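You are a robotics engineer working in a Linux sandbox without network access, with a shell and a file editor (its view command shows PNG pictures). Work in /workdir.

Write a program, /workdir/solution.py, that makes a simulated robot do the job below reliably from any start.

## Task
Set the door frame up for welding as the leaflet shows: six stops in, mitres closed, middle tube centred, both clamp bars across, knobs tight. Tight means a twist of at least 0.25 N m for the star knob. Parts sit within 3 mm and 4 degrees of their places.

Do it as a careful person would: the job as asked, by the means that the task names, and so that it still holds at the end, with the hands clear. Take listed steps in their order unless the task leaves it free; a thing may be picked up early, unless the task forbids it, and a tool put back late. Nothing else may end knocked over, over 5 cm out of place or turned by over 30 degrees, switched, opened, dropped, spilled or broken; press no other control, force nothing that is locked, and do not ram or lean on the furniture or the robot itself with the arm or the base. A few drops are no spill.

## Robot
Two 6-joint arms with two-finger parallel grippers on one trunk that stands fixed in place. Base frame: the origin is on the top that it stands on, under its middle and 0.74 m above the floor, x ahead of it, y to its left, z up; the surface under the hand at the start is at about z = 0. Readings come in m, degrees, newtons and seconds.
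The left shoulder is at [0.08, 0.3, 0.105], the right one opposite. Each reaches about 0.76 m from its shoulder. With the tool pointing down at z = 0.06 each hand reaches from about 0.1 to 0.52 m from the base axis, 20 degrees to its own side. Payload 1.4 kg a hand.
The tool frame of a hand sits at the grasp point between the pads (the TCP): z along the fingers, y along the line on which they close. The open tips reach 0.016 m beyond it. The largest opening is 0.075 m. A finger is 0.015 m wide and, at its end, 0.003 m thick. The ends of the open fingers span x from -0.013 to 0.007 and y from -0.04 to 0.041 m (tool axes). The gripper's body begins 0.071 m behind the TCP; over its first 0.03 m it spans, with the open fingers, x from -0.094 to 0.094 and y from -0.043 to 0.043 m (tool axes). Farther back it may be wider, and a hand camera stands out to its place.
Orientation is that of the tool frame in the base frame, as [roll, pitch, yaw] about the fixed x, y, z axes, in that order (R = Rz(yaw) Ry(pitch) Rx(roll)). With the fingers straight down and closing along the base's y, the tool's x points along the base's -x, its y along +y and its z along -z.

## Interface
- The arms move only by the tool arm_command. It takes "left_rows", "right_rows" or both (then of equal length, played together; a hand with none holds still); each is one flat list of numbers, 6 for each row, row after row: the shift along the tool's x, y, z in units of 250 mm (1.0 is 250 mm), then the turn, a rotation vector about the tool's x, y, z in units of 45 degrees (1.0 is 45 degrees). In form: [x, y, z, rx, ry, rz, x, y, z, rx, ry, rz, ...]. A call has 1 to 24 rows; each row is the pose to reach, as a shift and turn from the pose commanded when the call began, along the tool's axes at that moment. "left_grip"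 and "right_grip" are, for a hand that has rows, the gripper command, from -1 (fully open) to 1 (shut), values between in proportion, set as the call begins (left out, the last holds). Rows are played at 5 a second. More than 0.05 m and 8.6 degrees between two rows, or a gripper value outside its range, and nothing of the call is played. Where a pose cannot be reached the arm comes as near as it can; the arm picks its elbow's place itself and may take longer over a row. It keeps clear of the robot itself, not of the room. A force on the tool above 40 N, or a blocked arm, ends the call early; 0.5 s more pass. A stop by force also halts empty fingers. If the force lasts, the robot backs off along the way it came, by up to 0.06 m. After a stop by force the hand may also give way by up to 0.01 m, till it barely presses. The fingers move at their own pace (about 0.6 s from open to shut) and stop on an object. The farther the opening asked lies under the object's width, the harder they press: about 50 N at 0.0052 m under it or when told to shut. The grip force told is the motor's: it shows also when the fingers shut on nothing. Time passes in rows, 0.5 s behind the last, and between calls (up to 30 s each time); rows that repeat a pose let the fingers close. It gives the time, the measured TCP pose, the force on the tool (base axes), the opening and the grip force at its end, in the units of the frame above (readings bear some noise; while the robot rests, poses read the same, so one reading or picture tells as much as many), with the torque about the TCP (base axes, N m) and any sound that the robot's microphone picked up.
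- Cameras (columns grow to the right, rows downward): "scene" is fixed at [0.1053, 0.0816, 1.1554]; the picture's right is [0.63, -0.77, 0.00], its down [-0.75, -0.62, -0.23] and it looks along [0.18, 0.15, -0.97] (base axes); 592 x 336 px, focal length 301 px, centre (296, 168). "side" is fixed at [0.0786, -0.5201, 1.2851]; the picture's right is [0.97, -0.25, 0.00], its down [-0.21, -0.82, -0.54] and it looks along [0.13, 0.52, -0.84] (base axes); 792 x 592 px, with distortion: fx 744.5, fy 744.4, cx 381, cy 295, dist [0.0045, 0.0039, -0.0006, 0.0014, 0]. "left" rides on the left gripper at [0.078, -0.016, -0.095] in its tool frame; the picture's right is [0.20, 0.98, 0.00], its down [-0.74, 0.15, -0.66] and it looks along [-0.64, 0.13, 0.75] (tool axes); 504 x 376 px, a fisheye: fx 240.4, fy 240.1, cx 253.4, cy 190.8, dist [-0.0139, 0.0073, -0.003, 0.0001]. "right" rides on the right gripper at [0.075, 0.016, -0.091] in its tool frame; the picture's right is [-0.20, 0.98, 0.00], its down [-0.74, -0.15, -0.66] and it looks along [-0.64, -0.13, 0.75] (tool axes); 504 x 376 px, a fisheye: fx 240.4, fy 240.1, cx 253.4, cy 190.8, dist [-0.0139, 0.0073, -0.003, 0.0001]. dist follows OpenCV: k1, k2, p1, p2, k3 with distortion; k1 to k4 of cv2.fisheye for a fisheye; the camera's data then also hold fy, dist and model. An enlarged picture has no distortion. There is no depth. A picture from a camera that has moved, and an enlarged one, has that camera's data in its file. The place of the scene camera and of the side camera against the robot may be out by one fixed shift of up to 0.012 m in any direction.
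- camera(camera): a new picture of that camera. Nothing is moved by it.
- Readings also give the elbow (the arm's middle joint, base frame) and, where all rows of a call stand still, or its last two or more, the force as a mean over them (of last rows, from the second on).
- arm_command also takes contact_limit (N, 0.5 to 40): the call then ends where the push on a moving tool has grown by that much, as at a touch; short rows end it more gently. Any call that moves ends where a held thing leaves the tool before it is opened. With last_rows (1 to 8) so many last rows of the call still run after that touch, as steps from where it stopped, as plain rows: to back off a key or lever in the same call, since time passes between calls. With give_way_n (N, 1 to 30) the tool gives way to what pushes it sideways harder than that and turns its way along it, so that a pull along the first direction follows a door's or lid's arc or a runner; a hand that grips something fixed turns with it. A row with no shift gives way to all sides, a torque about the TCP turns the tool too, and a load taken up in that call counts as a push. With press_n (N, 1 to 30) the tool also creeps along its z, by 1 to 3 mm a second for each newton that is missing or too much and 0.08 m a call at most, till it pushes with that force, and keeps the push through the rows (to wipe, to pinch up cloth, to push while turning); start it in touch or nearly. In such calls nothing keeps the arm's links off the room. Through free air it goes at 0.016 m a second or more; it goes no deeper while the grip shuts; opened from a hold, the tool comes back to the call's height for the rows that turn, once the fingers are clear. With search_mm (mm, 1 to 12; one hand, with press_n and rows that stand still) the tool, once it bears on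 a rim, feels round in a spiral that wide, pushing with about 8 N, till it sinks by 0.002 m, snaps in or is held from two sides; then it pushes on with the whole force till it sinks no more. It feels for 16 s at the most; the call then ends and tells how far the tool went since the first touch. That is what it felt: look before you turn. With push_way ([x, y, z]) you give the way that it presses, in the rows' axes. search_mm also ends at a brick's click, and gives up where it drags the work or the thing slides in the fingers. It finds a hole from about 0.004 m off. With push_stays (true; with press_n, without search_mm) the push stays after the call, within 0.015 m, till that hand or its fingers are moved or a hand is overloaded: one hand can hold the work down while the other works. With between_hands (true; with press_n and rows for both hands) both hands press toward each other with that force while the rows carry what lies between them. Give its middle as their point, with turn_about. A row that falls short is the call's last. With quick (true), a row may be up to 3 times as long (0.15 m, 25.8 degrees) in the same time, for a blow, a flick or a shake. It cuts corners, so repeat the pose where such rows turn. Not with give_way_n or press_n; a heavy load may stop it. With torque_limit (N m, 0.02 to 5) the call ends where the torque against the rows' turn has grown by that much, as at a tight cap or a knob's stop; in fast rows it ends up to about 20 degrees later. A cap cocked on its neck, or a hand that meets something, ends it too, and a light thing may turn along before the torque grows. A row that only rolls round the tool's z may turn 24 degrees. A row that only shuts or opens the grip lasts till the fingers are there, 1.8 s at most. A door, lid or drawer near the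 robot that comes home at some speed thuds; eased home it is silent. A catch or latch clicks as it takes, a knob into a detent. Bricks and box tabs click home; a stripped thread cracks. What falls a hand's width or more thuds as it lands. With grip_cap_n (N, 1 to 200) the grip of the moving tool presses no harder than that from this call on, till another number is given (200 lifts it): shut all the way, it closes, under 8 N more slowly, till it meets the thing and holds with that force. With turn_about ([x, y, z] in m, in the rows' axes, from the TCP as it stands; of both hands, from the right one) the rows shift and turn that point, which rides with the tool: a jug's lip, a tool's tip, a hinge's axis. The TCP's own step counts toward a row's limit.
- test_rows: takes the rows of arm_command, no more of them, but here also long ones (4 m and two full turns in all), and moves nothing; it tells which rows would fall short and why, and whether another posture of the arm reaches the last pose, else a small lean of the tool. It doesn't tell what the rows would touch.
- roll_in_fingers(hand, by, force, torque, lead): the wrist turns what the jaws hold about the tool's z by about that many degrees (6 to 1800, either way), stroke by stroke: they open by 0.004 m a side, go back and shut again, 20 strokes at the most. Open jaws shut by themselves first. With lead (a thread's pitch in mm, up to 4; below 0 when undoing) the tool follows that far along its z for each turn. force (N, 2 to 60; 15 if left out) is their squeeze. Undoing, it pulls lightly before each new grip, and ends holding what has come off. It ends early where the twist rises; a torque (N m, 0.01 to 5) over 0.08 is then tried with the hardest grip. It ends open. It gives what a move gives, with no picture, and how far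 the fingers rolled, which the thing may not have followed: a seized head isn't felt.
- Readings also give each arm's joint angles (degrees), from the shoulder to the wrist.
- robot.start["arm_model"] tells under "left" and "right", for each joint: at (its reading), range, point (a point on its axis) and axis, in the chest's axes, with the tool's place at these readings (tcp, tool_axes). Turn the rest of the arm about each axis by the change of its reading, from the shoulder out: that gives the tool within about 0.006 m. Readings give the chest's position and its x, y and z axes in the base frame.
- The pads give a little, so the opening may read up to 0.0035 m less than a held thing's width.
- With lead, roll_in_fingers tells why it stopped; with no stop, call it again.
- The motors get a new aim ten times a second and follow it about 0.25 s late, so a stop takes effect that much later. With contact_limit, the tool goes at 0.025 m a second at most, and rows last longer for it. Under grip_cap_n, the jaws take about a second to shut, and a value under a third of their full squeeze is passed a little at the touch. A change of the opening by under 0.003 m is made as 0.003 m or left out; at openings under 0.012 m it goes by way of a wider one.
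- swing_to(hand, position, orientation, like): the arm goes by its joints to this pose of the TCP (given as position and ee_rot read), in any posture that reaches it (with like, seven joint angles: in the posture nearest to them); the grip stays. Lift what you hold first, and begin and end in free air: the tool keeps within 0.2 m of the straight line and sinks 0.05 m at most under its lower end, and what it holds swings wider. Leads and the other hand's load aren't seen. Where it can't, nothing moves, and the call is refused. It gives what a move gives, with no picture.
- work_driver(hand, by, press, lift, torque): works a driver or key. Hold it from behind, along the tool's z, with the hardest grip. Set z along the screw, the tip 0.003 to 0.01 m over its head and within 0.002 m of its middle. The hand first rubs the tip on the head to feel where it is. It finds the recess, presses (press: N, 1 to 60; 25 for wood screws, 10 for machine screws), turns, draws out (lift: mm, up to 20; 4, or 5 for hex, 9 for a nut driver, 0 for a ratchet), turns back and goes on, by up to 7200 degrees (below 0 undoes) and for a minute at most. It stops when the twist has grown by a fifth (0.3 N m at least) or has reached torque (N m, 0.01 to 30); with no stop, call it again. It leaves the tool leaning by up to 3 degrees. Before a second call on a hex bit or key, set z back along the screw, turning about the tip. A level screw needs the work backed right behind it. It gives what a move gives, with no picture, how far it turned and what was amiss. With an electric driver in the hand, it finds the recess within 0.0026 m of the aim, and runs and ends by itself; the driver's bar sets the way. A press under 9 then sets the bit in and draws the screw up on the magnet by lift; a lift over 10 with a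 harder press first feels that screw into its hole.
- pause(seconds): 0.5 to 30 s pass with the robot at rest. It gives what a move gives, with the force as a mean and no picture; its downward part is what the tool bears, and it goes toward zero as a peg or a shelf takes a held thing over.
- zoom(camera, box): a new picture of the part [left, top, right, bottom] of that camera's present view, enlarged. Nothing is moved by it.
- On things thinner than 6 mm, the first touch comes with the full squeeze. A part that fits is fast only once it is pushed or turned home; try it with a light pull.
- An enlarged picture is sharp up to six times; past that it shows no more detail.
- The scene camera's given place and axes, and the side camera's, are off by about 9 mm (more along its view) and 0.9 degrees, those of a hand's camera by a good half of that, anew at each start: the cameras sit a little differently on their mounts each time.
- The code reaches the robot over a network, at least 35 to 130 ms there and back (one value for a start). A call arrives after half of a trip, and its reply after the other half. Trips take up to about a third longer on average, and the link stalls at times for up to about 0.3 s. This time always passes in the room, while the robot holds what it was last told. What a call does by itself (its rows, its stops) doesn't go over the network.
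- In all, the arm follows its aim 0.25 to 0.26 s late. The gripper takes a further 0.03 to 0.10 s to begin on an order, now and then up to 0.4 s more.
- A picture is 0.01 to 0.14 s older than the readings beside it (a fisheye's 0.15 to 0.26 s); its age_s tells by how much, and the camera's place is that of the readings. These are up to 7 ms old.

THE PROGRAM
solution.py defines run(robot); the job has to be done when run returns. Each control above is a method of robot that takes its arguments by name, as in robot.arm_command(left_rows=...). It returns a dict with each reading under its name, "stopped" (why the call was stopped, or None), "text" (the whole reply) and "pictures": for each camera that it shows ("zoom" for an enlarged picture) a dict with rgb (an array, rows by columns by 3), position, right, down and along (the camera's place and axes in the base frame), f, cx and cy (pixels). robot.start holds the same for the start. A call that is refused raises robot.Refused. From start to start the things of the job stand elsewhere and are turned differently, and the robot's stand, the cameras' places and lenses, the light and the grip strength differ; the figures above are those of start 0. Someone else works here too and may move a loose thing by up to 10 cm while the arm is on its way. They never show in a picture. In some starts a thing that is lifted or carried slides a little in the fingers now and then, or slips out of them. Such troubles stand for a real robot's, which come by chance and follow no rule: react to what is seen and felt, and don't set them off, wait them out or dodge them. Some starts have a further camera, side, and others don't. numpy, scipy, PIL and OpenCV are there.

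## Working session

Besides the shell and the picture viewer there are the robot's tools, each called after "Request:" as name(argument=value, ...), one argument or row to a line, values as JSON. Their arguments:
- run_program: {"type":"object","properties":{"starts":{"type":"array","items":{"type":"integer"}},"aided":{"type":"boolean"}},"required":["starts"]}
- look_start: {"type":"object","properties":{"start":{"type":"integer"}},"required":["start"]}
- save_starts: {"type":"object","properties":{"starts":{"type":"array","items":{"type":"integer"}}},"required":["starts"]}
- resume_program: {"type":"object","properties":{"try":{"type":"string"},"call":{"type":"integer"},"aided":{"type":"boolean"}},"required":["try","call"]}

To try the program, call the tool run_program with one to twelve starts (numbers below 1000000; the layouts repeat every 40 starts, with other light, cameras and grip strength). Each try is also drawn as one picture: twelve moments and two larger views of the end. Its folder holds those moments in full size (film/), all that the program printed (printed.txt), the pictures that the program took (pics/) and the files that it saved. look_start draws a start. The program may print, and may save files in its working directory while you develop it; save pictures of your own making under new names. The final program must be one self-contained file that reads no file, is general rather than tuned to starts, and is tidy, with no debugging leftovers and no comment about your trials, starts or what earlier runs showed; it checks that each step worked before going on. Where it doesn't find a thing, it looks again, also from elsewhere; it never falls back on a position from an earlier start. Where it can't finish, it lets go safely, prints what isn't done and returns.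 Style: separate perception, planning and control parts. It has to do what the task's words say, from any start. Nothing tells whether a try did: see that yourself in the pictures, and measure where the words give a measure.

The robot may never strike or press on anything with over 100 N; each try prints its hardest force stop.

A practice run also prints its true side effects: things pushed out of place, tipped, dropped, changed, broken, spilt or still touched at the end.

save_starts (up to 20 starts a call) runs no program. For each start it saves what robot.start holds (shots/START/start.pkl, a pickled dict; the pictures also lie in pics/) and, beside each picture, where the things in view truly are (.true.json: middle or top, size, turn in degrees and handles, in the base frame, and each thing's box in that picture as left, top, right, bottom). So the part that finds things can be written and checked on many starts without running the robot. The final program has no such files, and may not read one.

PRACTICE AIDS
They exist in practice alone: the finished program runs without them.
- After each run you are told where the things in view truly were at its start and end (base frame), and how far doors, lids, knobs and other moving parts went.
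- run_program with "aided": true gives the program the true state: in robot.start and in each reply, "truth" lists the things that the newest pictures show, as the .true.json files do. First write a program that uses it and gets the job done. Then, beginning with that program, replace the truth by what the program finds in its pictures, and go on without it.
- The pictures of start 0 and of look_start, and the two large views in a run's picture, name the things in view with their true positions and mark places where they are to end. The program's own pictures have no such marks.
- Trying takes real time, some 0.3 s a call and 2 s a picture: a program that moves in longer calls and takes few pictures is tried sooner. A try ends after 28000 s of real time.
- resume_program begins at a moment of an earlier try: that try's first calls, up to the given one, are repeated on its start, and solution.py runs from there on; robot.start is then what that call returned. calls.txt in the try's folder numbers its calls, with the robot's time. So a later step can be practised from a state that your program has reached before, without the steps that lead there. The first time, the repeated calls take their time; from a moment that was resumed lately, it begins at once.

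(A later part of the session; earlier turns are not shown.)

```bash
cd /workdir && wc -l src/*.py dev/debug.py && cat src/00_head.py src/05_shape.py src/10_things.py
```

```text
   106 src/00_head.py
   122 src/05_shape.py
   138 src/10_things.py
   139 src/20_kin.py
   104 src/25_world.py
   100 src/30_view.py
   123 src/31_fit.py
   100 src/32_plate.py
   198 src/34_survey.py
   398 src/40_plan.py
   284 src/50_control.py
   386 src/60_job.py
   167 dev/debug.py
  2365 total
"""Sets a door frame up on a welding plate: stops, frame tubes, middle tube, clamp bars, knobs.

Lengths are in metres, joint angles in degrees, poses are 4 x 4 matrices in the base frame.
The parts of this file: geometry, models of the things and of the robot, perception,
planning, control, and the job that puts them to use.
"""
import collections
import contextlib
import functools
import itertools

import cv2
import numpy as np
from scipy.ndimage import gaussian_filter1d, grey_dilation
from scipy.optimize import linprog
from scipy.spatial import ConvexHull
from scipy.spatial.transform import Rotation

MM = 0.001
X, Y, Z = np.eye(3)


class Trouble(Exception):
    """A step did not work; the job looks again and tries anew."""


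# ======================================================================================
# Geometry
# ======================================================================================

def pose(position=(0, 0, 0), rotation=np.eye(3)):
    """Pose, or stack of poses, from positions and rotation matrices."""
    position = np.asarray(position, float)
    out = np.zeros(np.broadcast_shapes(position.shape[:-1], rotation.shape[:-2]) + (4, 4))
    out[..., :3, :3], out[..., :3, 3], out[..., 3, 3] = rotation, position, 1
    return out


def turn(axis, degrees):
    """Pose, or stack of poses, that turns about a unit axis through the origin."""
    angle = np.radians(np.asarray(degrees, float))[..., None, None]
    cross = np.cross(np.eye(3), axis)
    return pose(rotation=np.eye(3) + np.sin(angle) * cross + (1 - np.cos(angle)) * cross @ cross)


def inverse(T):
    back = np.swapaxes(T[..., :3, :3], -1, -2)
    return pose(-(back @ T[..., :3, 3:])[..., 0], back)


def apply(T, points):
    """Points (n x 3) carried by a pose, or by each of a stack of poses."""
    return points @ np.swapaxes(T[..., :3, :3], -1, -2) + T[..., None, :3, 3]


def small_move(step):
    """Pose from a shift and a rotation vector in radians."""
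    return pose(step[:3], cv2.Rodrigues(np.array(step[3:6], float))[0])


def as_step(T):
    """Shift and rotation vector of a pose, or of a stack of poses."""
    return np.concatenate([T[..., :3, 3], Rotation.from_matrix(T[..., :3, :3]).as_rotvec()], -1)


def raised(T, height):
    return pose(np.multiply.outer(height, Z)) @ T


def norm(vectors):
    return np.linalg.norm(vectors, axis=-1)


def unit(vectors):
    return vectors / (norm(vectors)[..., None] + 1e-12)


def heading(vector):
    return np.degrees(np.arctan2(vector[..., 1], vector[..., 0]))


def angle_between(a, b):
    return np.degrees(np.arccos(np.clip((unit(a) * unit(b)).sum(-1), -1, 1)))


def nearest(points, others):
    """For each point the nearest of the others, seen from above, and its distance."""
    distance = norm(points[:, None, :2] - others[:, :2])
    return distance.argmin(1), distance.min(1)


def ring(radius, count=32):
    angle = np.arange(count) * 2 * np.pi / count
    return radius * np.stack([np.cos(angle), np.sin(angle)], 1)


def at_height(outline, z):
    outline = np.asarray(outline, float)
    return np.concatenate([outline, np.full(outline.shape[:-1] + (1,), z)], -1)


def lattice(*ranges):
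    """All combinations of the given values, one to a row."""
    return np.stack(np.meshgrid(*ranges, indexing='ij'), -1).reshape(-1, len(ranges)).astype(float)


def oblong(x_from, x_to, y_from, y_to):
    return np.array([[x_from, y_from], [x_to, y_from], [x_to, y_to], [x_from, y_to]], float)


class Solid:
    """The convex hull of some points."""

    def __init__(self, points):
        hull = ConvexHull(points.reshape(-1, 3))
        self.corners, self.triangles = hull.points[hull.vertices], hull.points[hull.simplices]
        self.low, self.high = hull.min_bound, hull.max_bound
        box = np.c_[np.r_[-np.eye(3), np.eye(3)], np.r_[self.low, -self.high]]
        self.planes = np.unique(np.r_[hull.equations, box].round(6), axis=0)

    def distance(self, points):
        """How far points lie outside, at least; negative inside."""
        return (points @ self.planes[:, :3].T + self.planes[:, 3]).max(-1)

    def crossing(self, points, ways):
        """How far along rays from points enter and leave it; a ray that leaves first misses it."""
        outside = points @ self.planes[:, :3].T + self.planes[:, 3]
        slope = ways @ self.planes[:, :3].T + 1e-9
        return np.where(slope < 0, -outside / slope, 0).max(1), np.where(slope > 0, -outside / slope, 1e3).min(1)

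    def hides(self, eye, points):
        """Whether the sight lines to the points cut through more than the skin."""
        enter, leave = self.crossing(points, unit(eye - points))
        return np.minimum(leave, norm(eye - points)) - enter > 2.5 * MM


def loft(*levels):
    """Outlines (anticlockwise; clockwise for a hole), each with its height, in millimetres."""
    return np.array([at_height(outline, z) for outline, z in levels]) * MM


def edge_marks(rings):
    """Marks along the edges of a loft: for each its place, its direction and the two faces' normals."""
    following = np.roll(rings, -1, 1)
    sides = unit(np.cross(following[:-1] - rings[1:], following[1:] - rings[:-1]))
    caps = unit(np.cross(rings, following).sum(1))[[0, -1]]
    caps *= np.sign(caps @ (rings[-1] - rings[0]).mean(0))[:, None] * [[-1], [1]]
    faces = np.concatenate([[0 * sides[0] + caps[0]], sides, [0 * sides[0] + caps[1]]])
    level_edges = np.stack([rings, following, faces[:-1], faces[1:]], 2)
    upright_edges = np.stack([rings[:-1], rings[1:], np.roll(sides, 1, 1), sides], 2)
    marks = []
    for start, end, one, other in np.concatenate([level_edges, upright_edges]).reshape(-1, 4, 3):
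        count = max(int(1.6 * (norm(end - start) / (2 * MM)) ** 0.7), 1)
        marks += [[start + (end - start) * (i + 0.5) / count, unit(end - start), one, other] for i in range(count)]
    return np.array(marks)


class Shape:
    """A rigid thing made of lofts, with holes that only show as edges."""

    def __init__(self, *lofts, holes=()):
        self.solids, self.lofts = [Solid(rings) for rings in lofts], [*lofts, *holes]
        self.corners = np.concatenate([solid.corners for solid in self.solids])
        self.reach = norm(self.corners).max()

    def marks(self):
        return np.concatenate([edge_marks(rings) for rings in self.lofts])

    def skin(self):
        """Points all over the surface, about 6 mm apart."""
        points = [self.corners]
        for triangle in np.concatenate([solid.triangles for solid in self.solids]):
            count = int(norm(triangle - np.roll(triangle, 1, 0)).max() / (4 * MM)) + 1
            shares = lattice(range(count + 1), range(count + 1)) / count
            shares = shares[shares.sum(1) <= 1]
            points.append(triangle[0] + shares @ (triangle[1:] - triangle[0]))
        points = np.concatenate(points)
        return np.r_[self.corners, points[np.unique((points / (6 * MM)).round(), axis=0, return_index=True)[1]]]

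    def edges_seen_from(self, eye):
        """The marks on outlines and on sharp creases that face an eye."""
        facing = (self.marks[:, 2:] * unit(eye - self.marks[:, :1])).sum(-1)
        outline = facing.prod(1) < 0
        crease = (facing > 0.15).all(1) & (angle_between(self.marks[:, 2], self.marks[:, 3]) > 35)
        return self.marks[outline | crease, :2]


class Body:
    """A shape at a pose."""

    def __init__(self, shape, at):
        self.shape, self.pose = shape, at

    @property
    def position(self):
        return self.pose[:3, 3]

    @property
    def corners(self):
        return apply(self.pose, self.shape.corners)

    def may_hide(self, eye, other):
        line = other.position - eye
        closest = eye + line * np.clip((self.position - eye) @ line / (line @ line), 0, 1)
        return norm(closest - self.position) < self.shape.reach + other.shape.reach

    def hides(self, eye, points):
        local = apply(inverse(self.pose), np.r_[[eye], points])
        return np.any([solid.hides(local[0], local[1:]) for solid in self.shape.solids], 0)

    def top_over(self, points):
        """The height of its top at the places of some points; 0 beside it."""
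        local = apply(inverse(self.pose), points * [1, 1, 0])
        crossings = [solid.crossing(local, self.pose[2, :3]) for solid in self.shape.solids]
        return np.max([np.where(leave > enter, leave, 0) for enter, leave in crossings], 0)

    def distance(self, points, limit):
        """How far points lie outside, up to a limit."""
        local = apply(inverse(self.pose), points)
        out = np.full(len(points), limit)
        for solid in self.shape.solids:
            near = ((local > solid.low - limit) & (local < solid.high + limit)).all(1)
            out[near] = np.minimum(out[near], solid.distance(local[near]))
        return out


# ======================================================================================
# Models of the things
# ======================================================================================

def block(x_from, x_to, y_from, y_to, z_from, z_to):
    outline = oblong(x_from, x_to, y_from, y_to)
    return loft((outline, z_from), (outline, z_to))


def lathe(*profile, at=(0, 0), count=32):
    """A round loft from radii, each with its height."""
    return loft(*((ring(radius, count) + at, z) for radius, z in profile))


def bore(*profile, at=(0, 0)):
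    return lathe(*profile, at=at, count=16)[:, ::-1]


def tube(length, mitre, rounding=2, wall=1):
    """A square tube with rounded corners along x; its long side faces +y."""
    def ends(section):
        half = length / 2 - mitre * (10 - section[:, 0]) / 20
        return np.array([np.c_[-half, section], np.c_[half, section]]) * MM

    arcs = np.roll(ring(rounding, 8), 4, 0)
    inner = 10 - rounding
    outside = [corner + arcs[(2 * i + j) % 8] for i, corner in enumerate(oblong(-inner, inner, -inner, inner)) for j in range(3)]
    return Shape(ends(np.array(outside)), holes=[ends(oblong(wall - 10, 10 - wall, wall - 10, 10 - wall)[::-1])])


def star_knob():
    star = ring(1, 48) * (17.8 + 2.2 * np.cos(np.arange(48) * np.pi / 4))[:, None]
    return Shape(lathe((9, -14.5), (9, 1.5)), loft((star, 1.5), (star, 13.2), (0.93 * star, 14.5)))


# The plate's frame lies in the middle of its top: x from row 1 to row 4, y from column F to A.
PLATE_TOP = 0.024
HOLE_NAMES = [column + row for column in 'ABCDEF' for row in '1234']
HOLES = at_height(lattice(2.5 - np.arange(6), np.arange(4) - 1.5)[:, ::-1] * 0.05, 0)
STUDS, STUD_TOP = np.array([[0, 0.05, 0], [0, -0.05, 0]]), 0.0445
PLATE = Shape(block(-105, 105, -155, 155, -17, 0), block(-100, 100, -169, 169, -24, -17),
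              holes=[bore((8.1, -17), (8.1, -1), (9.1, 0), at=hole[:2] / MM) for hole in HOLES])
STUD = Shape(lathe((3.8, 0), (3.8, 43.5), (3, STUD_TOP / MM), count=16))
RACK_TOP = 0.023
RACK_HOLES = at_height(lattice([-0.024, 0.024], [-0.045, 0, 0.045]), 0)
RACK = Shape(block(-42, 42, -64, 64, -19, 0), block(-42, 42, -76, 76, -23, -19),
             holes=[bore((8.5, -15), (8.5, 0), at=hole[:2] / MM) for hole in RACK_HOLES])
# The leaflet's frame lies in the middle of its board's lower edge, x pointing under the board.
LEAFLET = Shape(loft((oblong(0, 140, -210, 210), 0), (oblong(132, 140, -210, 210), 265)),
                loft((oblong(100, 193, -150, 150), 0), (oblong(100, 140, -150, 150), 230)))
WALL = Shape(block(0, 20, -1000, 1000, 0, 125))

STOP_SHAPE = Shape(lathe((6.5, -20.5), (8, -19), (8, -5.5)), lathe((12, -5.5), (12, 18), (9.5, 20.5)))
BAR_SHAPE = Shape(block(-60, 60, -12, 12, -6, 6), holes=[bore((5.75, -6), (4.75, -5), (4.75, 5), (5.75, 6))])


TOOL_DOWN = turn(Y, 180)


def spins(count):
    return turn(Z, np.arange(count) * 360 / count)


def resting(shape, tilt):
    """The pose of a shape that rests on the level 0 with a given tilt."""
    return raised(tilt, -apply(tilt, shape.corners)[:, 2].min())


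class Kind:
    """What is known of one kind of loose part. Its frame lies in its middle, z up as it is used.

    patch   length and width of its coloured patch seen from above
    rests   the ways it can lie, each with the turns to try when it is looked for; the usual way first
    twins   turns that leave its look the same
    grasps  poses of the tool in its frame, with the jaws' width and the cost of each
    stages  its way into its seat: shifts along its y, each with a height
    slack   how closely it has to keep to that way below the first stage
    leeway  how far its ends may lie from their places
    press   how far a finger pushes it on along its y, against its stops, once it is let go
    stroke  how far the tool has to be able to turn it in its seat
    """
    PAD = 8 * MM                            # from the TCP on to the middle of the pads' ends
    EYE = np.array([0.078, 0, -0.095])      # about where a hand's camera sits; its view ends just beyond it in x

    def __init__(self, name, shape, colour, patch, rests, twins, sides, leans, backs, stages, slack, leeway,
                 alongs=(0,), height=0, press=0, stroke=0):
        self.name, self.shape, self.colour, self.patch = name, shape, colour, np.array(patch) * MM
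        self.rests = [(resting(shape, tilt), np.array(turns)) for tilt, turns in rests]
        self.twins, self.press, self.stroke = spins(twins), press * MM, stroke
        self.stages, self.slack, self.leeway = np.insert(stages, 0, 0, 1) * MM, slack * MM, leeway * MM
        side, lean, back, along = lattice(range(len(sides)), leans, backs, alongs).T
        yaw, width = np.array(sides, float)[side.astype(int)].T
        self.grasps = (pose(np.c_[along, 0 * along, height + 0 * along] * MM) @ turn(Z, yaw) @ TOOL_DOWN
                       @ turn(Y, lean) @ pose(-np.outer(self.PAD + back * MM, Z)))
        self.widths = width * MM
        seen = apply(inverse(self.grasps), shape.corners) - self.EYE
        out_of_view = np.clip(heading(seen[..., ::-2]).max(1) - 5, 0, 15)
        self.costs = (along / 35) ** 2 + (out_of_view / 12) ** 2 + 0.1 * (back - min(backs) + width - width.min())


KNOB_STROKE, KNOB_PROBE = 120, 6    # degrees of one stroke, and of the further turn that feels whether it is tight
KNOB_OPENING = 0.054                # the jaws turn back round the star at this opening
UPRIGHT, ALL_ROUND = np.eye(4), range(0, 360, 30)
BOTH_WAYS, LEANS = ((0, 20), (180, 20)), (-30, -20, -10, 0, 10, 20, 30, 38, 45)
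MITRED_RESTS = ((UPRIGHT, (0, 180)), (turn(X, -90), (0,)), (turn(X, 90), (0,)))
STOP = Kind('stop', STOP_SHAPE, 'brass', (24, 24),
            ((UPRIGHT, (0,)), (turn(Y, 90), ALL_ROUND), (turn(Y, 180), (0,))),
            24, ((0, 24),), range(-180, 180, 5), (0, 3), ((0, 17), (0, -4)), 4, 2, height=6.5)
LONG_TUBE = Kind('long tube', tube(224, 20), 'steel', (204, 20), MITRED_RESTS,
                 1, BOTH_WAYS, LEANS, (1, 5), ((-2, 29), (-1.5, 9), (-0.5, 1.5)), 0.5, 1.2, (-50, -38, -25, 0, 25, 38, 50), press=4)
SHORT_TUBE = Kind('short tube', tube(124, 20), 'steel', (104, 20), MITRED_RESTS,
                  1, BOTH_WAYS, LEANS, (1, 5), ((0.9, 29), (1.2, 22), (1.2, 15), (1.2, 8), (0, 1.5)), 0.6, 1.5, (-36, -24, -12, 0, 12, 24, 36))
MIDDLE_TUBE = Kind('middle tube', tube(84, 0), 'steel', (84, 20), ((UPRIGHT, (0,)),),
                   2, BOTH_WAYS[:1], LEANS, (1, 5), ((0, 23), (0, 15), (0, 1.5)), 0.9, 1.7, (-30, -20, -10, 0, 10, 20, 30))
BAR = Kind('clamp bar', BAR_SHAPE, 'red', (120, 24), ((UPRIGHT, (0,)), (turn(X, 90), (0,))),
           2, ((0, 24),), LEANS, (4.5, 7.5), ((0, 27), (0, 15), (0, 1)), 3, 2.2, (-45, -30, -15, 0, 15, 30, 45))
KNOB = Kind('star knob', star_knob(), 'dark', (34, 34),
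            ((UPRIGHT, (0, 20, 40)), (turn(Y, 61) @ turn(Z, 30), ALL_ROUND), (turn(Y, 180), (0, 20, 40))),
            6, ((0, 36), (30, 40)), range(-180, 180, 10), (0, 3), ((0, 15), (0, 4)), 4, 3, height=8,
            stroke=KNOB_STROKE + KNOB_PROBE)


def seat(x, y, z, yaw=0):
    return pose(np.array([x, y, z]) * MM) @ turn(Z, yaw)


# The leaflet's steps in their order: each kind with its seats in the plate's frame.
STEPS = (
    (STOP, {name: pose(HOLES[HOLE_NAMES.index(name)] + 5.5 * MM * Z) for name in ('B1', 'E1', 'F2', 'A3', 'B4', 'E4')}),
    (LONG_TUBE, {'row 4': seat(52.9, 0, 10, -90), 'row 1': seat(-52.9, 0, 10, 90)}),
    (SHORT_TUBE, {'column A': seat(0, 101.7, 10), 'column F': seat(0, -101.7, 10, 180)}),
    (MIDDLE_TUBE, {'the middle': seat(0, 0, 10)}),
    (BAR, {'the left stud': seat(0, 50, 26), 'the right stud': seat(0, -50, 26)}),
    (KNOB, {'the left stud': seat(0, 50, 46.5), 'the right stud': seat(0, -50, 46.5)}),
)
KINDS = [kind for kind, _ in STEPS]
```

```bash
cd /workdir && cat src/34_survey.py
```

```text
# ---- finding things on the table

def ramp(values, start, end):
    return np.clip((values - start) / (end - start), 0, 1).astype(np.float32)


class TableMap:
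    """A view laid flat on a level just over the table, with its colours told apart against the wood's."""
    CELL, LEVEL = 2 * MM, 0.02
    LOW, HIGH = np.array([-0.1, -1.05]), np.array([0.95, 1.05])

    def __init__(self, view, table, slant=65):
        self.view = view
        xs, ys = (np.arange(low, high, self.CELL) for low, high in zip(self.LOW, self.HIGH))
        self.points = at_height(lattice(xs, ys), self.LEVEL).reshape(len(xs), len(ys), 3)
        pixels = view.pixels(self.points)
        self.seen = view.shows(pixels) & (angle_between(view.eye - self.points, Z) < slant)
        tone = np.log(sample(cv2.GaussianBlur(view.rgb.astype(np.float32), (0, 0), 0.8), pixels) + 8)
        tone = tone @ np.array([[1, 0, 1 / 3], [-1, 1, 1 / 3], [0, -1, 1 / 3]], np.float32)
        self.on_table = self.inside(table) & self.seen
        usual = np.median(tone[self.on_table], 0) if self.on_table.any() else 0
        self.red, self.yellow, self.light = np.moveaxis(tone - usual, -1, 0)
        self.wood = self.seen & (abs(self.red) < 0.07) & (abs(self.yellow) < 0.1)

    def inside(self, outline):
        cells = np.clip((outline[:, :2] - self.LOW) / self.CELL, -1e4, 1e4)[:, ::-1].round().astype(np.int32)
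        return cv2.fillConvexPoly(np.zeros(self.seen.shape, np.uint8), cv2.convexHull(cells), 1) > 0

    def covered_by(self, bodies):
        """The cells that show the bodies."""
        eye, covered = self.view.eye, np.zeros_like(self.seen)
        for body in bodies:
            for solid in body.shape.solids:
                rays = apply(body.pose, solid.corners) - eye
                covered |= self.inside(eye + rays * (self.LEVEL - eye[2]) / np.minimum(rays[:, 2:], -0.02))
        return covered

    def colour(self, name, plate):
        """How much each cell has of a colour. Steel and dark things on the plate show only by their brightness."""
        if name == 'brass':
            return ramp(self.yellow, 0.08, 0.22)
        if name == 'red':
            return ramp(self.red, 0.15, 0.3)
        grey, on_plate = ramp(self.yellow, -0.08, -0.17) * ramp(self.red, 0.05, -0.03), self.covered_by([plate])
        lighter = self.light - (np.median(self.light[on_plate & self.seen]) if (on_plate & self.seen).any() else 0)
        if name == 'steel':
            return grey * np.where(on_plate, ramp(lighter, 0.05, 0.25), ramp(self.light, -0.45, -0.15))
        return grey * np.where(on_plate, ramp(lighter, -0.08, -0.25), ramp(self.light, 0.05, -0.15))

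    def colour_of(self, part, world, others):
        """How much of its kind's colour shows at a part's place, where no higher part covers it."""
        higher = [other for other in world.parts if other.position[2] > part.position[2] + 5 * MM]
        cells = self.covered_by([part]) & ~self.covered_by([*others, *higher]) & self.seen
        return np.percentile(self.colour(part.kind.colour, world.plate)[cells], 60) if cells.any() else 0

    def match(self, values, patches, yaws):
        """Correlates cell values with weighted oblongs at several yaws. Returns the best score and yaw of each cell."""
        half = int(max(abs(outline).max() for outline, _ in patches) * 1.1 / self.CELL) + 12
        scores = np.full(values.shape, -1, np.float32)
        best = np.zeros_like(scores)
        for yaw in yaws:
            kernel = np.zeros((2 * half + 1, 2 * half + 1), np.float32)
            for outline, weight in patches:
                corners = (apply(turn(Z, yaw), at_height(outline, 0))[:, 1::-1] / self.CELL + half) * 16
                patch = cv2.fillConvexPoly(0 * kernel, corners.round().astype(np.int32), 1, shift=4)
                kernel += weight * patch / patch.sum()
            score = cv2.filter2D(values, -1, kernel, borderType=cv2.BORDER_CONSTANT)
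            best, scores = np.where(score > scores, yaw, best), np.maximum(score, scores)
        return scores, best


def find_table(flat, plate):
    """The outline of the wood round the plate."""
    wood = cv2.morphologyEx(flat.wood.astype(np.uint8), cv2.MORPH_OPEN, np.ones((9, 9), np.uint8))
    _, labels = cv2.connectedComponents(wood)
    near = (norm(flat.points - plate.position) < 0.35) & (wood > 0)
    cells = np.isin(labels, np.flatnonzero(np.bincount(labels[near]) > 1000))
    points = flat.view.on_level(flat.view.pixels(flat.points[cells]), 0)
    return cv2.convexHull(points[:, :2].astype(np.float32))[:, 0].astype(float)


def find_leaflet(flat, world):
    """The leaflet, by the lower edge of its board on the wood; None if it does not show."""
    paper = np.where(flat.covered_by(world.bodies()) | ~flat.seen, 0.3, ~flat.wood).astype(np.float32)
    patches = [(oblong(5, 45, -200, 200), 1), (oblong(-30, -15, -200, 200), -0.4),
               (oblong(-15, 10, 220, 240), -0.3), (oblong(-15, 10, -240, -220), -0.3)]
    scores, yaws = flat.match(paper, [(outline * MM, weight) for outline, weight in patches], np.arange(-40, 41, 2.5))
    cell = np.unravel_index((scores * flat.on_table * (flat.points[..., 0] > 0.3)).argmax(), scores.shape)
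    leaflet = Body(LEAFLET, pose(at_height(flat.points[cell][:2], 0)) @ turn(Z, yaws[cell]))
    leaflet.pose, _ = fit_body(leaflet, [flat.view], [8 * MM, 8 * MM, 0, 0, 0, 1.5], world.bodies())
    return leaflet if scores[cell] > 0.55 else None


def identify(kind, views, point, yaw, world, others):
    """Tries each way that a part may lie at a point seen in the views. Returns the best part and its share of edges."""
    eye, best, found = views[0].eye, 0, (None, 0)
    for index, (rest, turns) in enumerate(kind.rests):
        for extra in turns:
            part = Part(kind, rest)
            for _ in range(3):
                height = part.position[2]
                spot = eye + (point - eye) * (height + 6 * MM - eye[2]) / (point[2] - eye[2])
                part.pose = world.laid_down(kind.shape, pose(spot) @ turn(Z, yaw + extra) @ rest)
                if abs(part.position[2] - height) < 3 * MM:
                    break
            swing = 10 if len(turns) > 2 else 2.5 * (kind is not STOP)
            part.pose, share = fit_body(part, views, [4 * MM, 4 * MM, 0.5 * MM, 0, 0, swing], others)
            score = (share - 0.25) * unhidden(part, views, others) - 0.05 * bool(index)
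            if score > best:
                best, found = score, (part, share)
    return found


def find_parts(flat, world, kind, count, others, enlarge, least=0.4):
    """Up to count parts of a kind that are not yet in the world and show a least share of their edges, the surest first.

    The function enlarge gives sharper views of some points.
    """
    alike = [body for body in world.bodies(world.plate)
             if kind.colour != 'red' or body not in world.parts or body.kind is kind]
    free = flat.on_table & ~flat.covered_by([*others, *alike])
    values = flat.colour(kind.colour, world.plate) * free
    x, y = kind.patch / 2 - MM
    gap, rim = (12 * MM if x > y else 5 * MM), 5 * MM
    patches = [(oblong(-x, x, -y, y), 1), (oblong(x + gap, x + gap + rim, -y, y), -0.35),
               (oblong(-x - gap - rim, -x - gap, -y, y), -0.35),
               (oblong(-x, x, y + rim, y + 2 * rim), -0.25), (oblong(-x, x, -y - 2 * rim, -y - rim), -0.25)]
    scores, yaws = flat.match(values, patches, np.arange(0, 180, 4) if x > y else (0, 45))
    found = []
    for _ in range(count + 3):
        cell = np.unravel_index(scores.argmax(), scores.shape)
        if scores[cell] < 0.25:
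            break
        around = oblong(-x - 2 * y, x + 2 * y, -2 * y, 2 * y) if x > y else ring(2 * y)
        around = apply(pose(flat.points[cell]) @ turn(Z, yaws[cell]), at_height(around, 0))
        part, share = identify(kind, enlarge(around), flat.points[cell], yaws[cell], world, [*others, *world.bodies()])
        if share > least and clearance(part.position, world.parts) > 4 * MM:
            found.append((share + scores[cell], part))
        scores[flat.inside(around)] = 0
    return [part for _, part in sorted(found, key=lambda entry: -entry[0])[:count]]


def find_furniture(view):
    """The world without its loose parts; corrects the view's camera by the plate. None if the plate does not show."""
    plate = find_drilled(view, PLATE, HOLES, PLATE_TOP)
    if plate is None:
        return None
    world = World(plate.pose)
    align_on_plate([view], world, 0.01, 0.6, searches=1)
    world.rack = find_drilled(view, RACK, RACK_HOLES, RACK_TOP, [world.plate])
    world.table = find_table(TableMap(view, world.table), world.plate)
    world.leaflet = find_leaflet(TableMap(view, world.table), world)
    world.wall = Body(WALL, pose(world.table[:, 0].max() * X))
    return world


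def check_seats(views, flat, world, others):
    """Measures how the parts sit in their seats, forgets those that are gone and notes those that have come."""
    align_on_plate(views, world, 1 * MM, 0.05, others)
    for kind, seats in STEPS:
        known = {part.seat: part for part in world.of_kind(kind)}
        spread = {STOP: [MM, MM, 0, 0, 0, 0], KNOB: [MM, MM, 3 * MM, 0, 0, 15]}.get(kind, [2 * MM, 2 * MM, 0, 0, 0, 1.5])
        for name in seats:
            if name not in known and len(world.of_kind(kind)) == len(seats):
                continue
            seat = world.seat_pose(kind, name)
            part = known.get(name) or Part(kind, seat)
            around = [*others, *world.bodies(part)]
            place, share = fit_body(part, views, spread, around, seat[:3, :3])
            colour = flat.colour_of(Part(kind, place), world, others)
            if name not in known and share > 0.5 and colour > 0.5:
                part.seat = name
                world.parts.append(part)
            elif name in known and share + colour < 0.75 and unhidden(part, views, around) > 0.3:
                world.parts.remove(part)
            if share > 0.4:
                part.pose = place if kind is not STOP else seat


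def update_parts(view, world, others, enlarge):
    """Forgets the parts that are no longer where they were, and looks for all that are missing."""
    for part in world.loose():
        around = [*others, *world.bodies(part)]
        if unhidden(part, [view], around) > 0.5:
            part.pose, share = fit_body(part, [view], [1.5 * MM, 1.5 * MM, 0, 0, 0, 1.5], around)
            if share < 0.42:
                world.parts.remove(part)
    flat = TableMap(view, world.table)
    if world.settings or world.failures:
        frame = apply(world.plate.pose, at_height(oblong(-0.088, 0.088, -0.138, 0.138), 0.015))
        check_seats(enlarge(frame), flat, world, others)
    for kind, seats in STEPS:
        missing = len(seats) - len(world.of_kind(kind))
        if missing > 0:
            world.parts += [part for part in find_parts(flat, world, kind, missing, others, enlarge)
                            if sum(norm(part.position - place) < 0.01 for place in world.empty_places) < 2]
```

```bash
cd /workdir && cat src/40_plan.py
```

```text
# ======================================================================================
# Planning
# ======================================================================================

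HOVER = 0.045           # a hand looks from this far over its work, and comes and goes straight up and down
LINK_RADIUS = 0.045
ROBOT_BERTH = 0.04      # an arm may refuse to come nearer than this to the robot's own body
WIGGLE = np.array([0.3, 0, 0, 0.3, 0.3, 0])     # degrees that the joints swing to and fro as they settle
RELAY_COST = 4          # of putting a part down on the way, against a cost of 1 for an awkward grasp


class NoWay(Trouble):
    """An arm cannot get to a posture."""


class Surroundings:
    """What one arm has to keep clear of while the other is parked."""

    def __init__(self, world, models, hand, without=None):
        self.model, self.robot = models[hand], [POLE, *trunks(models, hand)]
        self.bodies = [*world.bodies(without), *trunks(models, hand)]

    def room_for(self, points, limit=0.02):
        return np.minimum(clearance(points, self.bodies, limit), points[..., 2])

    def room_for_links(self, q):
        return clearance(self.model.links(q), self.bodies, 0.02 + LINK_RADIUS).min(-1) - LINK_RADIUS

    def room_from_robot(self, q, points):
        """How far the links and points that ride with the tool stay from the robot's own body."""
        links = clearance(self.model.links(q), self.robot, ROBOT_BERTH + LINK_RADIUS).min(-1) - LINK_RADIUS
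        return np.minimum(clearance(apply(self.model.tool(q), points), self.robot, ROBOT_BERTH).min(-1), links)

    def permits_work(self, q, points):
        """Whether the robot lets the arm come down to the first of some postures and go through them all."""
        if self.room_from_robot(q, points).min() > 0.99 * ROBOT_BERTH:
            return True
        tucked = np.r_[min(q[0, 0], 30), TUCKED[1:]]
        high = self.model.solve(raised(self.model.tool(q[0]), HOVER))
        return self.model.permits([tucked, high if joint_room(high) > 0 else q[0], *q, q[-1] + WIGGLE, q[-1] - WIGGLE])


def hand_margin(points):
    """The room that points of the hand need: little at the fingertips, more farther up."""
    return np.interp(points[:, 2], [-0.07, 0.005], [4 * MM, 1.2 * MM])


def straight(model, start, end, step):
    """Joint angles that take the tool from one pose to another in steps of a given length."""
    move = as_step(inverse(start) @ end)
    count = int(max(norm(move[:3]), 0.1 * norm(move[3:])) / step) + 1
    path = model.solve(np.array([start @ small_move(move * (i + 1) / count) for i in range(count)]))
    if not np.isfinite(path).all():
        raise Trouble('a place is out of reach')
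    return path


# ---- ways through the air

def path_room(around, path, points):
    """The room that the arm and points riding with its tool have along a path: from all things, and from the robot."""
    samples = [path[:1]]
    for start, end in zip(path, path[1:]):
        count = int(abs((end - start) * [1, 1, 1, 0.6, 0.6, 0.4]).max() / 2) + 1
        samples.append(np.linspace(start, end, count + 1)[1:])
    q = np.concatenate(samples)
    room = np.minimum(around.room_for(apply(around.model.tool(q), points)).min(1), around.room_for_links(q))
    return room, around.room_from_robot(q, points)


def ways_between(model, start, goal):
    """Paths between two postures: first low ones, then with the arm raised and drawn in, then roundabout ones."""
    def way_out(q, lift, tuck):
        lifted = model.solve(raised(model.tool(q), lift))
        lifted = lifted if joint_room(lifted) > 0 else q
        return [q, lifted, lifted + tuck * (TUCKED - lifted) * [0, 1, 1, 1, 1, 0]]

    for lift, tuck in ((0, 0), (0.025, 0), (0.05, 0), (0, 0.3), (0.05, 0.3), (0, 0.6), (0.05, 0.6), (0, 1), (0.08, 1)):
        yield np.array(way_out(start, lift, tuck) + way_out(goal, lift, tuck)[::-1])
    rng = np.random.default_rng(0)
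    for _ in range(150):
        first, last = way_out(start, 0.03, 0)[:2], way_out(goal, 0.03, 0)[1::-1]
        via = first[1] + rng.uniform(size=6) * (last[0] - first[1]) + rng.normal(size=6) * [15, 12, 15, 12, 15, 20]
        if joint_room(via) > 2:
            yield np.array([*first, via, *last])


def plan_path(around, start, goal, points):
    """The first way between two postures that keeps well clear, or else the roomiest."""
    best, found = 2 * MM, None
    for path in ways_between(around.model, start, goal):
        room, berth = path_room(around, path, points)
        room = np.minimum(room, berth / 2)
        clear = room.min() >= min(0.018, room[0] - MM, room[-1] - MM) and (room[4:-4] > 0.01).all()
        if (clear or room[2:].min() > best) and (berth.min() > 0.99 * ROBOT_BERTH or around.model.permits(path[1:])):
            best, found = room[2:].min(), path[1:]
            if clear:
                break
    if found is None:
        raise NoWay('no free way for the arm')
    return found


def calibration_postures(around, plate, room, seed, count=10):
    """Postures with some room, as unlike each other as can be, from which the hand's camera sees the plate."""
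    model = around.model
    q = np.random.default_rng(seed).uniform([-40, 0, 40, 35, 62, -100], [70, 55, 110, 84, 118, 100], (6000, 6))
    tools = model.tool(q)
    cameras = tools @ model.mount @ turn(X, 15)
    aims = plate.position - cameras[:, :3, 3]
    good = ((abs(tools[:, 2, 3] - 0.16) < 0.04) & (abs(tools[:, 0, 3] - 0.33) < 0.13)
            & (angle_between(tools[:, :3, 2], -Z) < 35) & (angle_between(aims, cameras[:, :3, 2]) < 24))
    good[good] = around.room_for(apply(tools[good], hand_shape(model.hand, 75).corners), room).min(1) >= room
    q = q[good & (norm(aims) <= max(0.27, np.sort(norm(aims[good]))[:26].max()))]
    chosen = [0]
    for _ in range(count - 1):
        chosen.append(norm((q[:, None] - q[chosen]) / [1, 1, 1, 1, 0.7, 2]).min(1).argmax())
    return sorted(q[chosen], key=lambda posture: posture[5])


# ---- grasps, and ways of a part to its seat

def failure_cost(failures, hand, tools):
    """What tool poses cost for being like those that came to nothing."""
    def likeness(failed):
        steps = as_step((inverse(failed) @ tools).reshape(-1, 4, 4)).reshape(*tools.shape[:-2], 6)
        return np.maximum(1 - norm(steps / np.repeat([0.04, 0.7], 3)), 0)

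    return 2 * sum(likeness(failed) for name, failed in failures if name == hand)


class Hold:
    """How one hand holds a part that lies at a pose: the tool in the part's frame, and how far to open."""

    def __init__(self, site, key, gap):
        side, twin, grasp = self.key = key
        self.site, self.hand, self.at = site, list(HANDS)[side], site.poses[twin]
        self.grasp, self.width = site.kind.grasps[grasp], site.kind.widths[grasp]
        self.opening = self.width + gap

    @property
    def tool(self):
        return self.at @ self.grasp


class Site:
    """A pose of a part with the cost of each hand, twin and grasp there.

    Costs are first rough, and are made exact only for the holds that a plan wants.
    """
    GAPS = ((16 * MM, 0), (11 * MM, 0.3), (7 * MM, 0.9))     # the jaws' spare opening and its cost

    def __init__(self, world, models, kind, at, part=None, seat=None):
        self.models, self.kind, self.part, self.seat, self.failures = models, kind, part, seat, world.failures
        self.poses, self.holds = at @ kind.twins, {}
        self.around = {hand: Surroundings(world, models, hand, part) for hand in HANDS}
        self.costs = np.array([self._rough_costs(hand) for hand in HANDS]) + norm(at[:3, 3] - world.plate.position) / 2

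    def _tools(self, spin):
        return self.poses[:, None] @ turn(Z, -spin) @ self.kind.grasps

    def _rough_costs(self, hand):
        stroke, tools = self.kind.stroke if self.seat else 0, self._tools(0)
        lean = angle_between(tools[..., :3, 2], -Z)
        corners = hand_shape(hand, round(self.kind.widths.min() / MM) + 7).corners
        good = lean < (21 if stroke else 62)
        good[good] = (tools[good][:, 2, :3] @ corners.T + tools[good][:, 2, 3:] > hand_margin(corners)).all(1)
        room = np.full(lean.shape, 90.0)
        for height, spin in [(0, 0), (HOVER, 0)] + [(0, spin) for spin in range(stroke, 0, -32)]:
            q = self.models[hand].solve(raised(self._tools(spin)[good], height))
            room[good] = np.minimum(room[good], joint_room(q, 6 if height else 14))
            good &= room > 2.5
        if good.any() and (self.part or self.seat):
            good[good] = (self.around[hand].room_for(apply(tools[good], corners), 5 * MM) > hand_margin(corners)).all(1)
        costs = (lean / (25 if self.seat else 35)) ** 2 + np.maximum(1 - room / 12, 0) ** 2
        return np.where(good, costs + failure_cost(self.failures, hand, tools), np.inf)

    def best_hold(self, side, grasp):
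        """The cheapest hold with a hand and grasp, or None if looking closer has changed its cost."""
        key = side, self.costs[side, :, grasp].argmin(), grasp
        if key not in self.holds:
            self.holds[key], extra = self._look_closer(key)
            self.costs[key] += extra
            if extra:
                return None
        return self.holds[key]

    def least_cost(self):
        """The cost of its best hold, if one of the few that seem best will do."""
        for _ in range(8):
            side, _, grasp = np.unravel_index(self.costs.argmin(), self.costs.shape)
            if self.costs.min() == np.inf or self.best_hold(side, grasp):
                return self.costs.min()
        return min((self.costs[key] for key in self.holds), default=np.inf)

    def _look_closer(self, key):
        for gap, cost in self.GAPS:
            hold = Hold(self, key, gap)
            tools, around = raised(hold.tool, np.array([HOVER, 0.025, 0.012, 0])), self.around[hold.hand]
            q, skin = around.model.solve(tools), hand_shape(hold.hand, round(hold.opening / MM)).skin
            if around.room_for_links(q).min() < 0:
                break
            spare = (around.room_for(apply(tools, skin), 8 * MM) - hand_margin(skin)).min()
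            if spare > 0 and Body(self.kind.shape, hold.at).distance(apply(hold.tool, skin), 3 * MM).min() > 2 * MM:
                if not around.permits_work(q, skin[::3]):
                    break
                closeness = max(0.99 - around.room_from_robot(q, skin[::3]).min() / ROBOT_BERTH, 0)
                return hold, cost + max(0.6 - spare / (4 * MM), 0) + 3 * closeness
        return None, np.inf


def free_poses(world, models, kind, part, rests):
    """Poses on bare table where a part may be put down: the roomiest in each patch of the table."""
    spots = at_height(lattice(np.arange(0.12, 0.52, 0.02), np.arange(-0.7, 0.71, 0.02)), 0)
    spots = spots[[world.room_on_table(spot) > kind.shape.reach + 0.05 for spot in spots]]
    spots = spots[norm(spots - POLE.position) > 0.17]
    bodies = [*world.bodies(part), *(model.trunk() for model in models.values())]
    line = np.linspace(-X, X, 9) * (kind.patch[0] - kind.patch[1]) / 2 + 4 * MM * Z
    patches = np.unique((spots[:, :2] / [0.13, 0.17]).round(), axis=0, return_inverse=True)[1].ravel()
    found = []
    for rest in rests:
        upright = rest[2, 2] > 0.9
        for yaw in np.arange(0, 360 / len(kind.twins) if upright else 360, 30):
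            places = pose(spots) @ turn(Z, yaw)
            room = clearance(apply(places, line), bodies, 0.07).min(1) - kind.patch[1] / 2
            for patch in np.unique(patches[room > 0.025]):
                found.append(places[np.argmax(room * (patches == patch))] @ rest)
    return found


def cheapest_move(kind, starts, goals, relays):
    """The first move of the cheapest way from a start to a goal, with up to three stops on the table.

    Returns the holds for picking up and for putting down, or None.
    """
    ends, sites = [*goals, *relays], [*goals, *relays, *starts]
    costs = np.array([site.costs.min(1) for site in sites]) + kind.costs / 2
    for _ in range(1500):
        onward = np.r_[np.zeros(len(goals)), np.full(len(relays), np.inf)]
        for _ in range(4):
            putting = costs[:len(ends)] + onward[:, None, None]
            total = (costs + putting.min(0)).reshape(len(sites), -1)
            onward[len(goals):] = total[len(goals):len(ends)].min(1) + RELAY_COST
        here = len(ends) + total[len(ends):].min(1).argmin()
        if total[here].min() == np.inf:
            return None
        holds = []
        while here >= len(goals) and len(holds) < 8:
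            side, grasp = divmod(total[here].argmin(), len(kind.grasps))
            there = putting[:, side, grasp].argmin()
            for index in (here, there):
                holds.append(sites[index].best_hold(side, grasp))
                costs[index] = sites[index].costs.min(1) + kind.costs / 2
            here = there
        if all(holds):
            return holds[:2], total[len(ends):].min()
    return None


def plan_move(world, models, parts, seats):
    """The next move that brings one of some parts of a kind to, or nearer to, one of the seats."""
    kind = parts[0].kind
    starts = [Site(world, models, kind, part.pose, part=part) for part in parts]
    own = parts[0] if len(parts) == 1 else None
    goals = [Site(world, models, kind, world.plate.pose @ at, own, name) for name, at in seats.items()]
    found = cheapest_move(kind, starts, goals, [])
    if found is None or found[1] > RELAY_COST + 1:
        rests = [rest for rest, _ in kind.rests[:1 + (found is None)]]
        relays = [Site(world, models, kind, at) for at in free_poses(world, models, kind, own, rests)]
        found = cheapest_move(kind, starts, goals, relays) or found
    return found and found[0]


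def plan_clearing(world, models, part, hold=None):
    """A move that takes a part to bare table; with a hold, in that hold."""
    kind, start = part.kind, hold.site if hold else Site(world, models, part.kind, part.pose, part=part)
    if hold:
        start.costs[:], start.costs[hold.key] = np.inf, 0
    rests = [rest for rest, _ in kind.rests]
    goals = [Site(world, models, kind, at) for at in free_poses(world, models, kind, None, rests)]
    found = goals and cheapest_move(kind, [start], goals, [])
    return found and found[0]


def plan_retreat(world, models, hold):
    """Where a part goes that cannot go where it was meant to: back, or to bare table if it was perched."""
    move = Part(hold.site.kind, hold.at).perched and plan_clearing(world, models, hold.site.part, hold)
    return move[1] if move else hold


def between_neighbours(world, part, seat):
    """A tube's seat, shifted along the tube to where it has most room from the other tubes."""
    shifts = np.linspace(-MM, MM, 21) * (part.kind.colour == 'steel')
    tubes = [other for other in world.parts if other.seat and other.kind.colour == 'steel' and other is not part]
    seats = seat @ pose(np.outer(shifts, X))
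    room = clearance(apply(seats @ pose(part.kind.stages[-2]), part.shape.skin), tubes, 4 * MM).min(1)
    return seats[np.argmax(room - 0.1 * abs(shifts))]


# ---- raking parts that no hand can grasp where they lie

Rake = collections.namedtuple('Rake', 'hand part start end')


def rake_tools(part, face):
    """Poses of shut fingers behind a part, their tips just over the ground; the best for pushing come first."""
    lean, aside, roll = lattice((10, 20, 28, 35, 42, 49, 55), (0, -30, 30, -60, 60, -90, 90), range(-180, 180, 30)).T
    order = np.argsort(lean / 40 + abs(aside) / 45 + 2 * abs(abs(roll) - 90) / 90)
    tilts = (turn(Z, aside) @ turn(Y, lean) @ turn(Z, roll - aside) @ TOOL_DOWN)[order]
    frame = pose(at_height(part.position[:2], part.corners[:, 2].min())) @ turn(Z, face)
    rear, _, height = (apply(inverse(frame), part.corners) * [-1, 1, 1]).max(0)
    x, y, z = np.moveaxis(apply(tilts, finger_shape(0).skin), -1, 0)
    up = 3 * MM - z.min(1)
    front, tip = (np.where(z + up[:, None] < top, x, -1).max(1) for top in (height + 3 * MM, 6 * MM))
    touching = (z + up[:, None] < height + 3 * MM) & (x > front[:, None] - 3 * MM)
    shifts = np.c_[-rear - 7 * MM - front, -(y * touching).sum(1) / touching.sum(1), up]
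    return (frame @ pose(shifts) @ tilts)[front - tip < 1.5 * height]


def rake_outcomes(world, models, part):
    """The free ways to push a part, each with the cost of grasping it afterwards or its distance from the arms."""
    kind, others = part.kind, world.bodies(part)
    feet = np.array([arm_foot(hand) for hand in HANDS])
    if kind.patch[0] > kind.patch[1]:
        ways = lattice(heading(part.pose[:3, 0]) + np.arange(0, 360, 90), (-25, 0, 25))
    else:
        ways = lattice(range(0, 360, 30), [0])
    for (face, aside), length in itertools.product(ways, (0.03, 0.06, 0.09)):
        way = turn(Z, face + aside)[:3, 0]
        sweep = pose(np.linspace(0.01 * way, length * way, 8) + 2 * MM * Z) @ part.pose
        room = clearance(apply(sweep, part.shape.skin), [*others, *trunks(models)])
        if room.min() > 1.5 * MM and world.room_on_table(sweep[-1, :3, 3]) > kind.shape.reach:
            cost = Site(world, models, kind, pose(length * way) @ part.pose, part=part).least_cost()
            cost = min(cost, 8 + 20 * abs(norm(feet - sweep[-1, :3, 3]) - 0.3).min())
            endwise = abs(part.pose[:3, 0] @ way) > 0.8 and kind.patch[0] > kind.patch[1]
            yield cost + abs(aside) / 50 + 2 * endwise + 1 - room[-1].min() / 0.02, part, face, (length + 0.01) * way


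def plan_rake(world, models, parts):
    """The rake with the best outcome for one of some parts."""
    outcomes = [outcome for part in parts for outcome in rake_outcomes(world, models, part)]
    for _, part, face, shift in sorted(outcomes, key=lambda outcome: outcome[0]):
        starts = rake_tools(part, face)
        tools = pose(np.r_[[HOVER * Z], np.linspace(0 * shift, shift, 5), [shift + HOVER * Z]]) @ starts[:, None]
        candidates = []
        for hand in HANDS:
            around, shape = Surroundings(world, models, hand, part), hand_shape(hand, 0)
            q = around.model.solve(tools)
            good = (joint_room(q, 8).min(1) > 3) & (failure_cost(world.failures, hand, starts) < 3)
            for points in (shape.corners, shape.skin[::3]):
                if good.any():
                    good[good] = (around.room_for(apply(tools[good], points), 5 * MM) > hand_margin(points)).all((1, 2))
            candidates += [(index, hand, around, q[index]) for index in np.flatnonzero(good)]
        for index, hand, around, q in sorted(candidates, key=lambda candidate: candidate[:2])[:40]:
            if around.room_for_links(q).min() > 0 and around.permits_work(q, hand_shape(hand, 0).skin[::3]):
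                return Rake(hand, part, starts[index], tools[index, -2])
    return None


# ---- the next thing to do

def wants_work(world, part):
    """Whether a seated part needs a hand again; once it is built over, only if it is nearly out of bounds."""
    if part.kind is KNOB:
        return part.seat not in world.tight
    settings, later = world.settings[part.kind, part.seat], KINDS[KINDS.index(part.kind) + 1]
    leeway = part.kind.leeway + 0.4 * MM * max(settings - 2, 0) if world.open_seats(later) else np.inf
    return not world.tight and settings < 10 and world.misfit(part) > min(leeway, 2.4 * MM)


def choices(world, models):
    """What could be done next, the most urgent first: moves, rakes, or a kind of which a part has to be found."""
    due = next((kind for kind in KINDS if world.open_seats(kind)), None)
    for part in filter(world.is_over_plate, world.loose()):
        if part.kind is due:
            yield plan_move(world, models, [part], world.open_seats(due))
        yield plan_clearing(world, models, part)
    for kind, seats in STEPS:
        if len(world.of_kind(kind)) < len(seats) and (kind not in world.sought or (kind is due and not world.loose(due))):
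            yield kind
    for kind, seats in STEPS:
        for part in world.of_kind(kind):
            if part.seat and wants_work(world, part):
                yield plan_move(world, models, [part], {part.seat: seats[part.seat]})
        if kind is due:
            yield plan_move(world, models, world.loose(due), world.open_seats(due))
            yield plan_rake(world, models, world.loose(due))
            for part in world.loose():
                if part.kind is not due and clearance(part.corners, world.loose(due), 0.08).min() < 0.08:
                    yield plan_clearing(world, models, part)
            return


def plan_next(world, models):
    """The most urgent thing that can be done, or None."""
    return next(filter(None, choices(world, models)), None)
```

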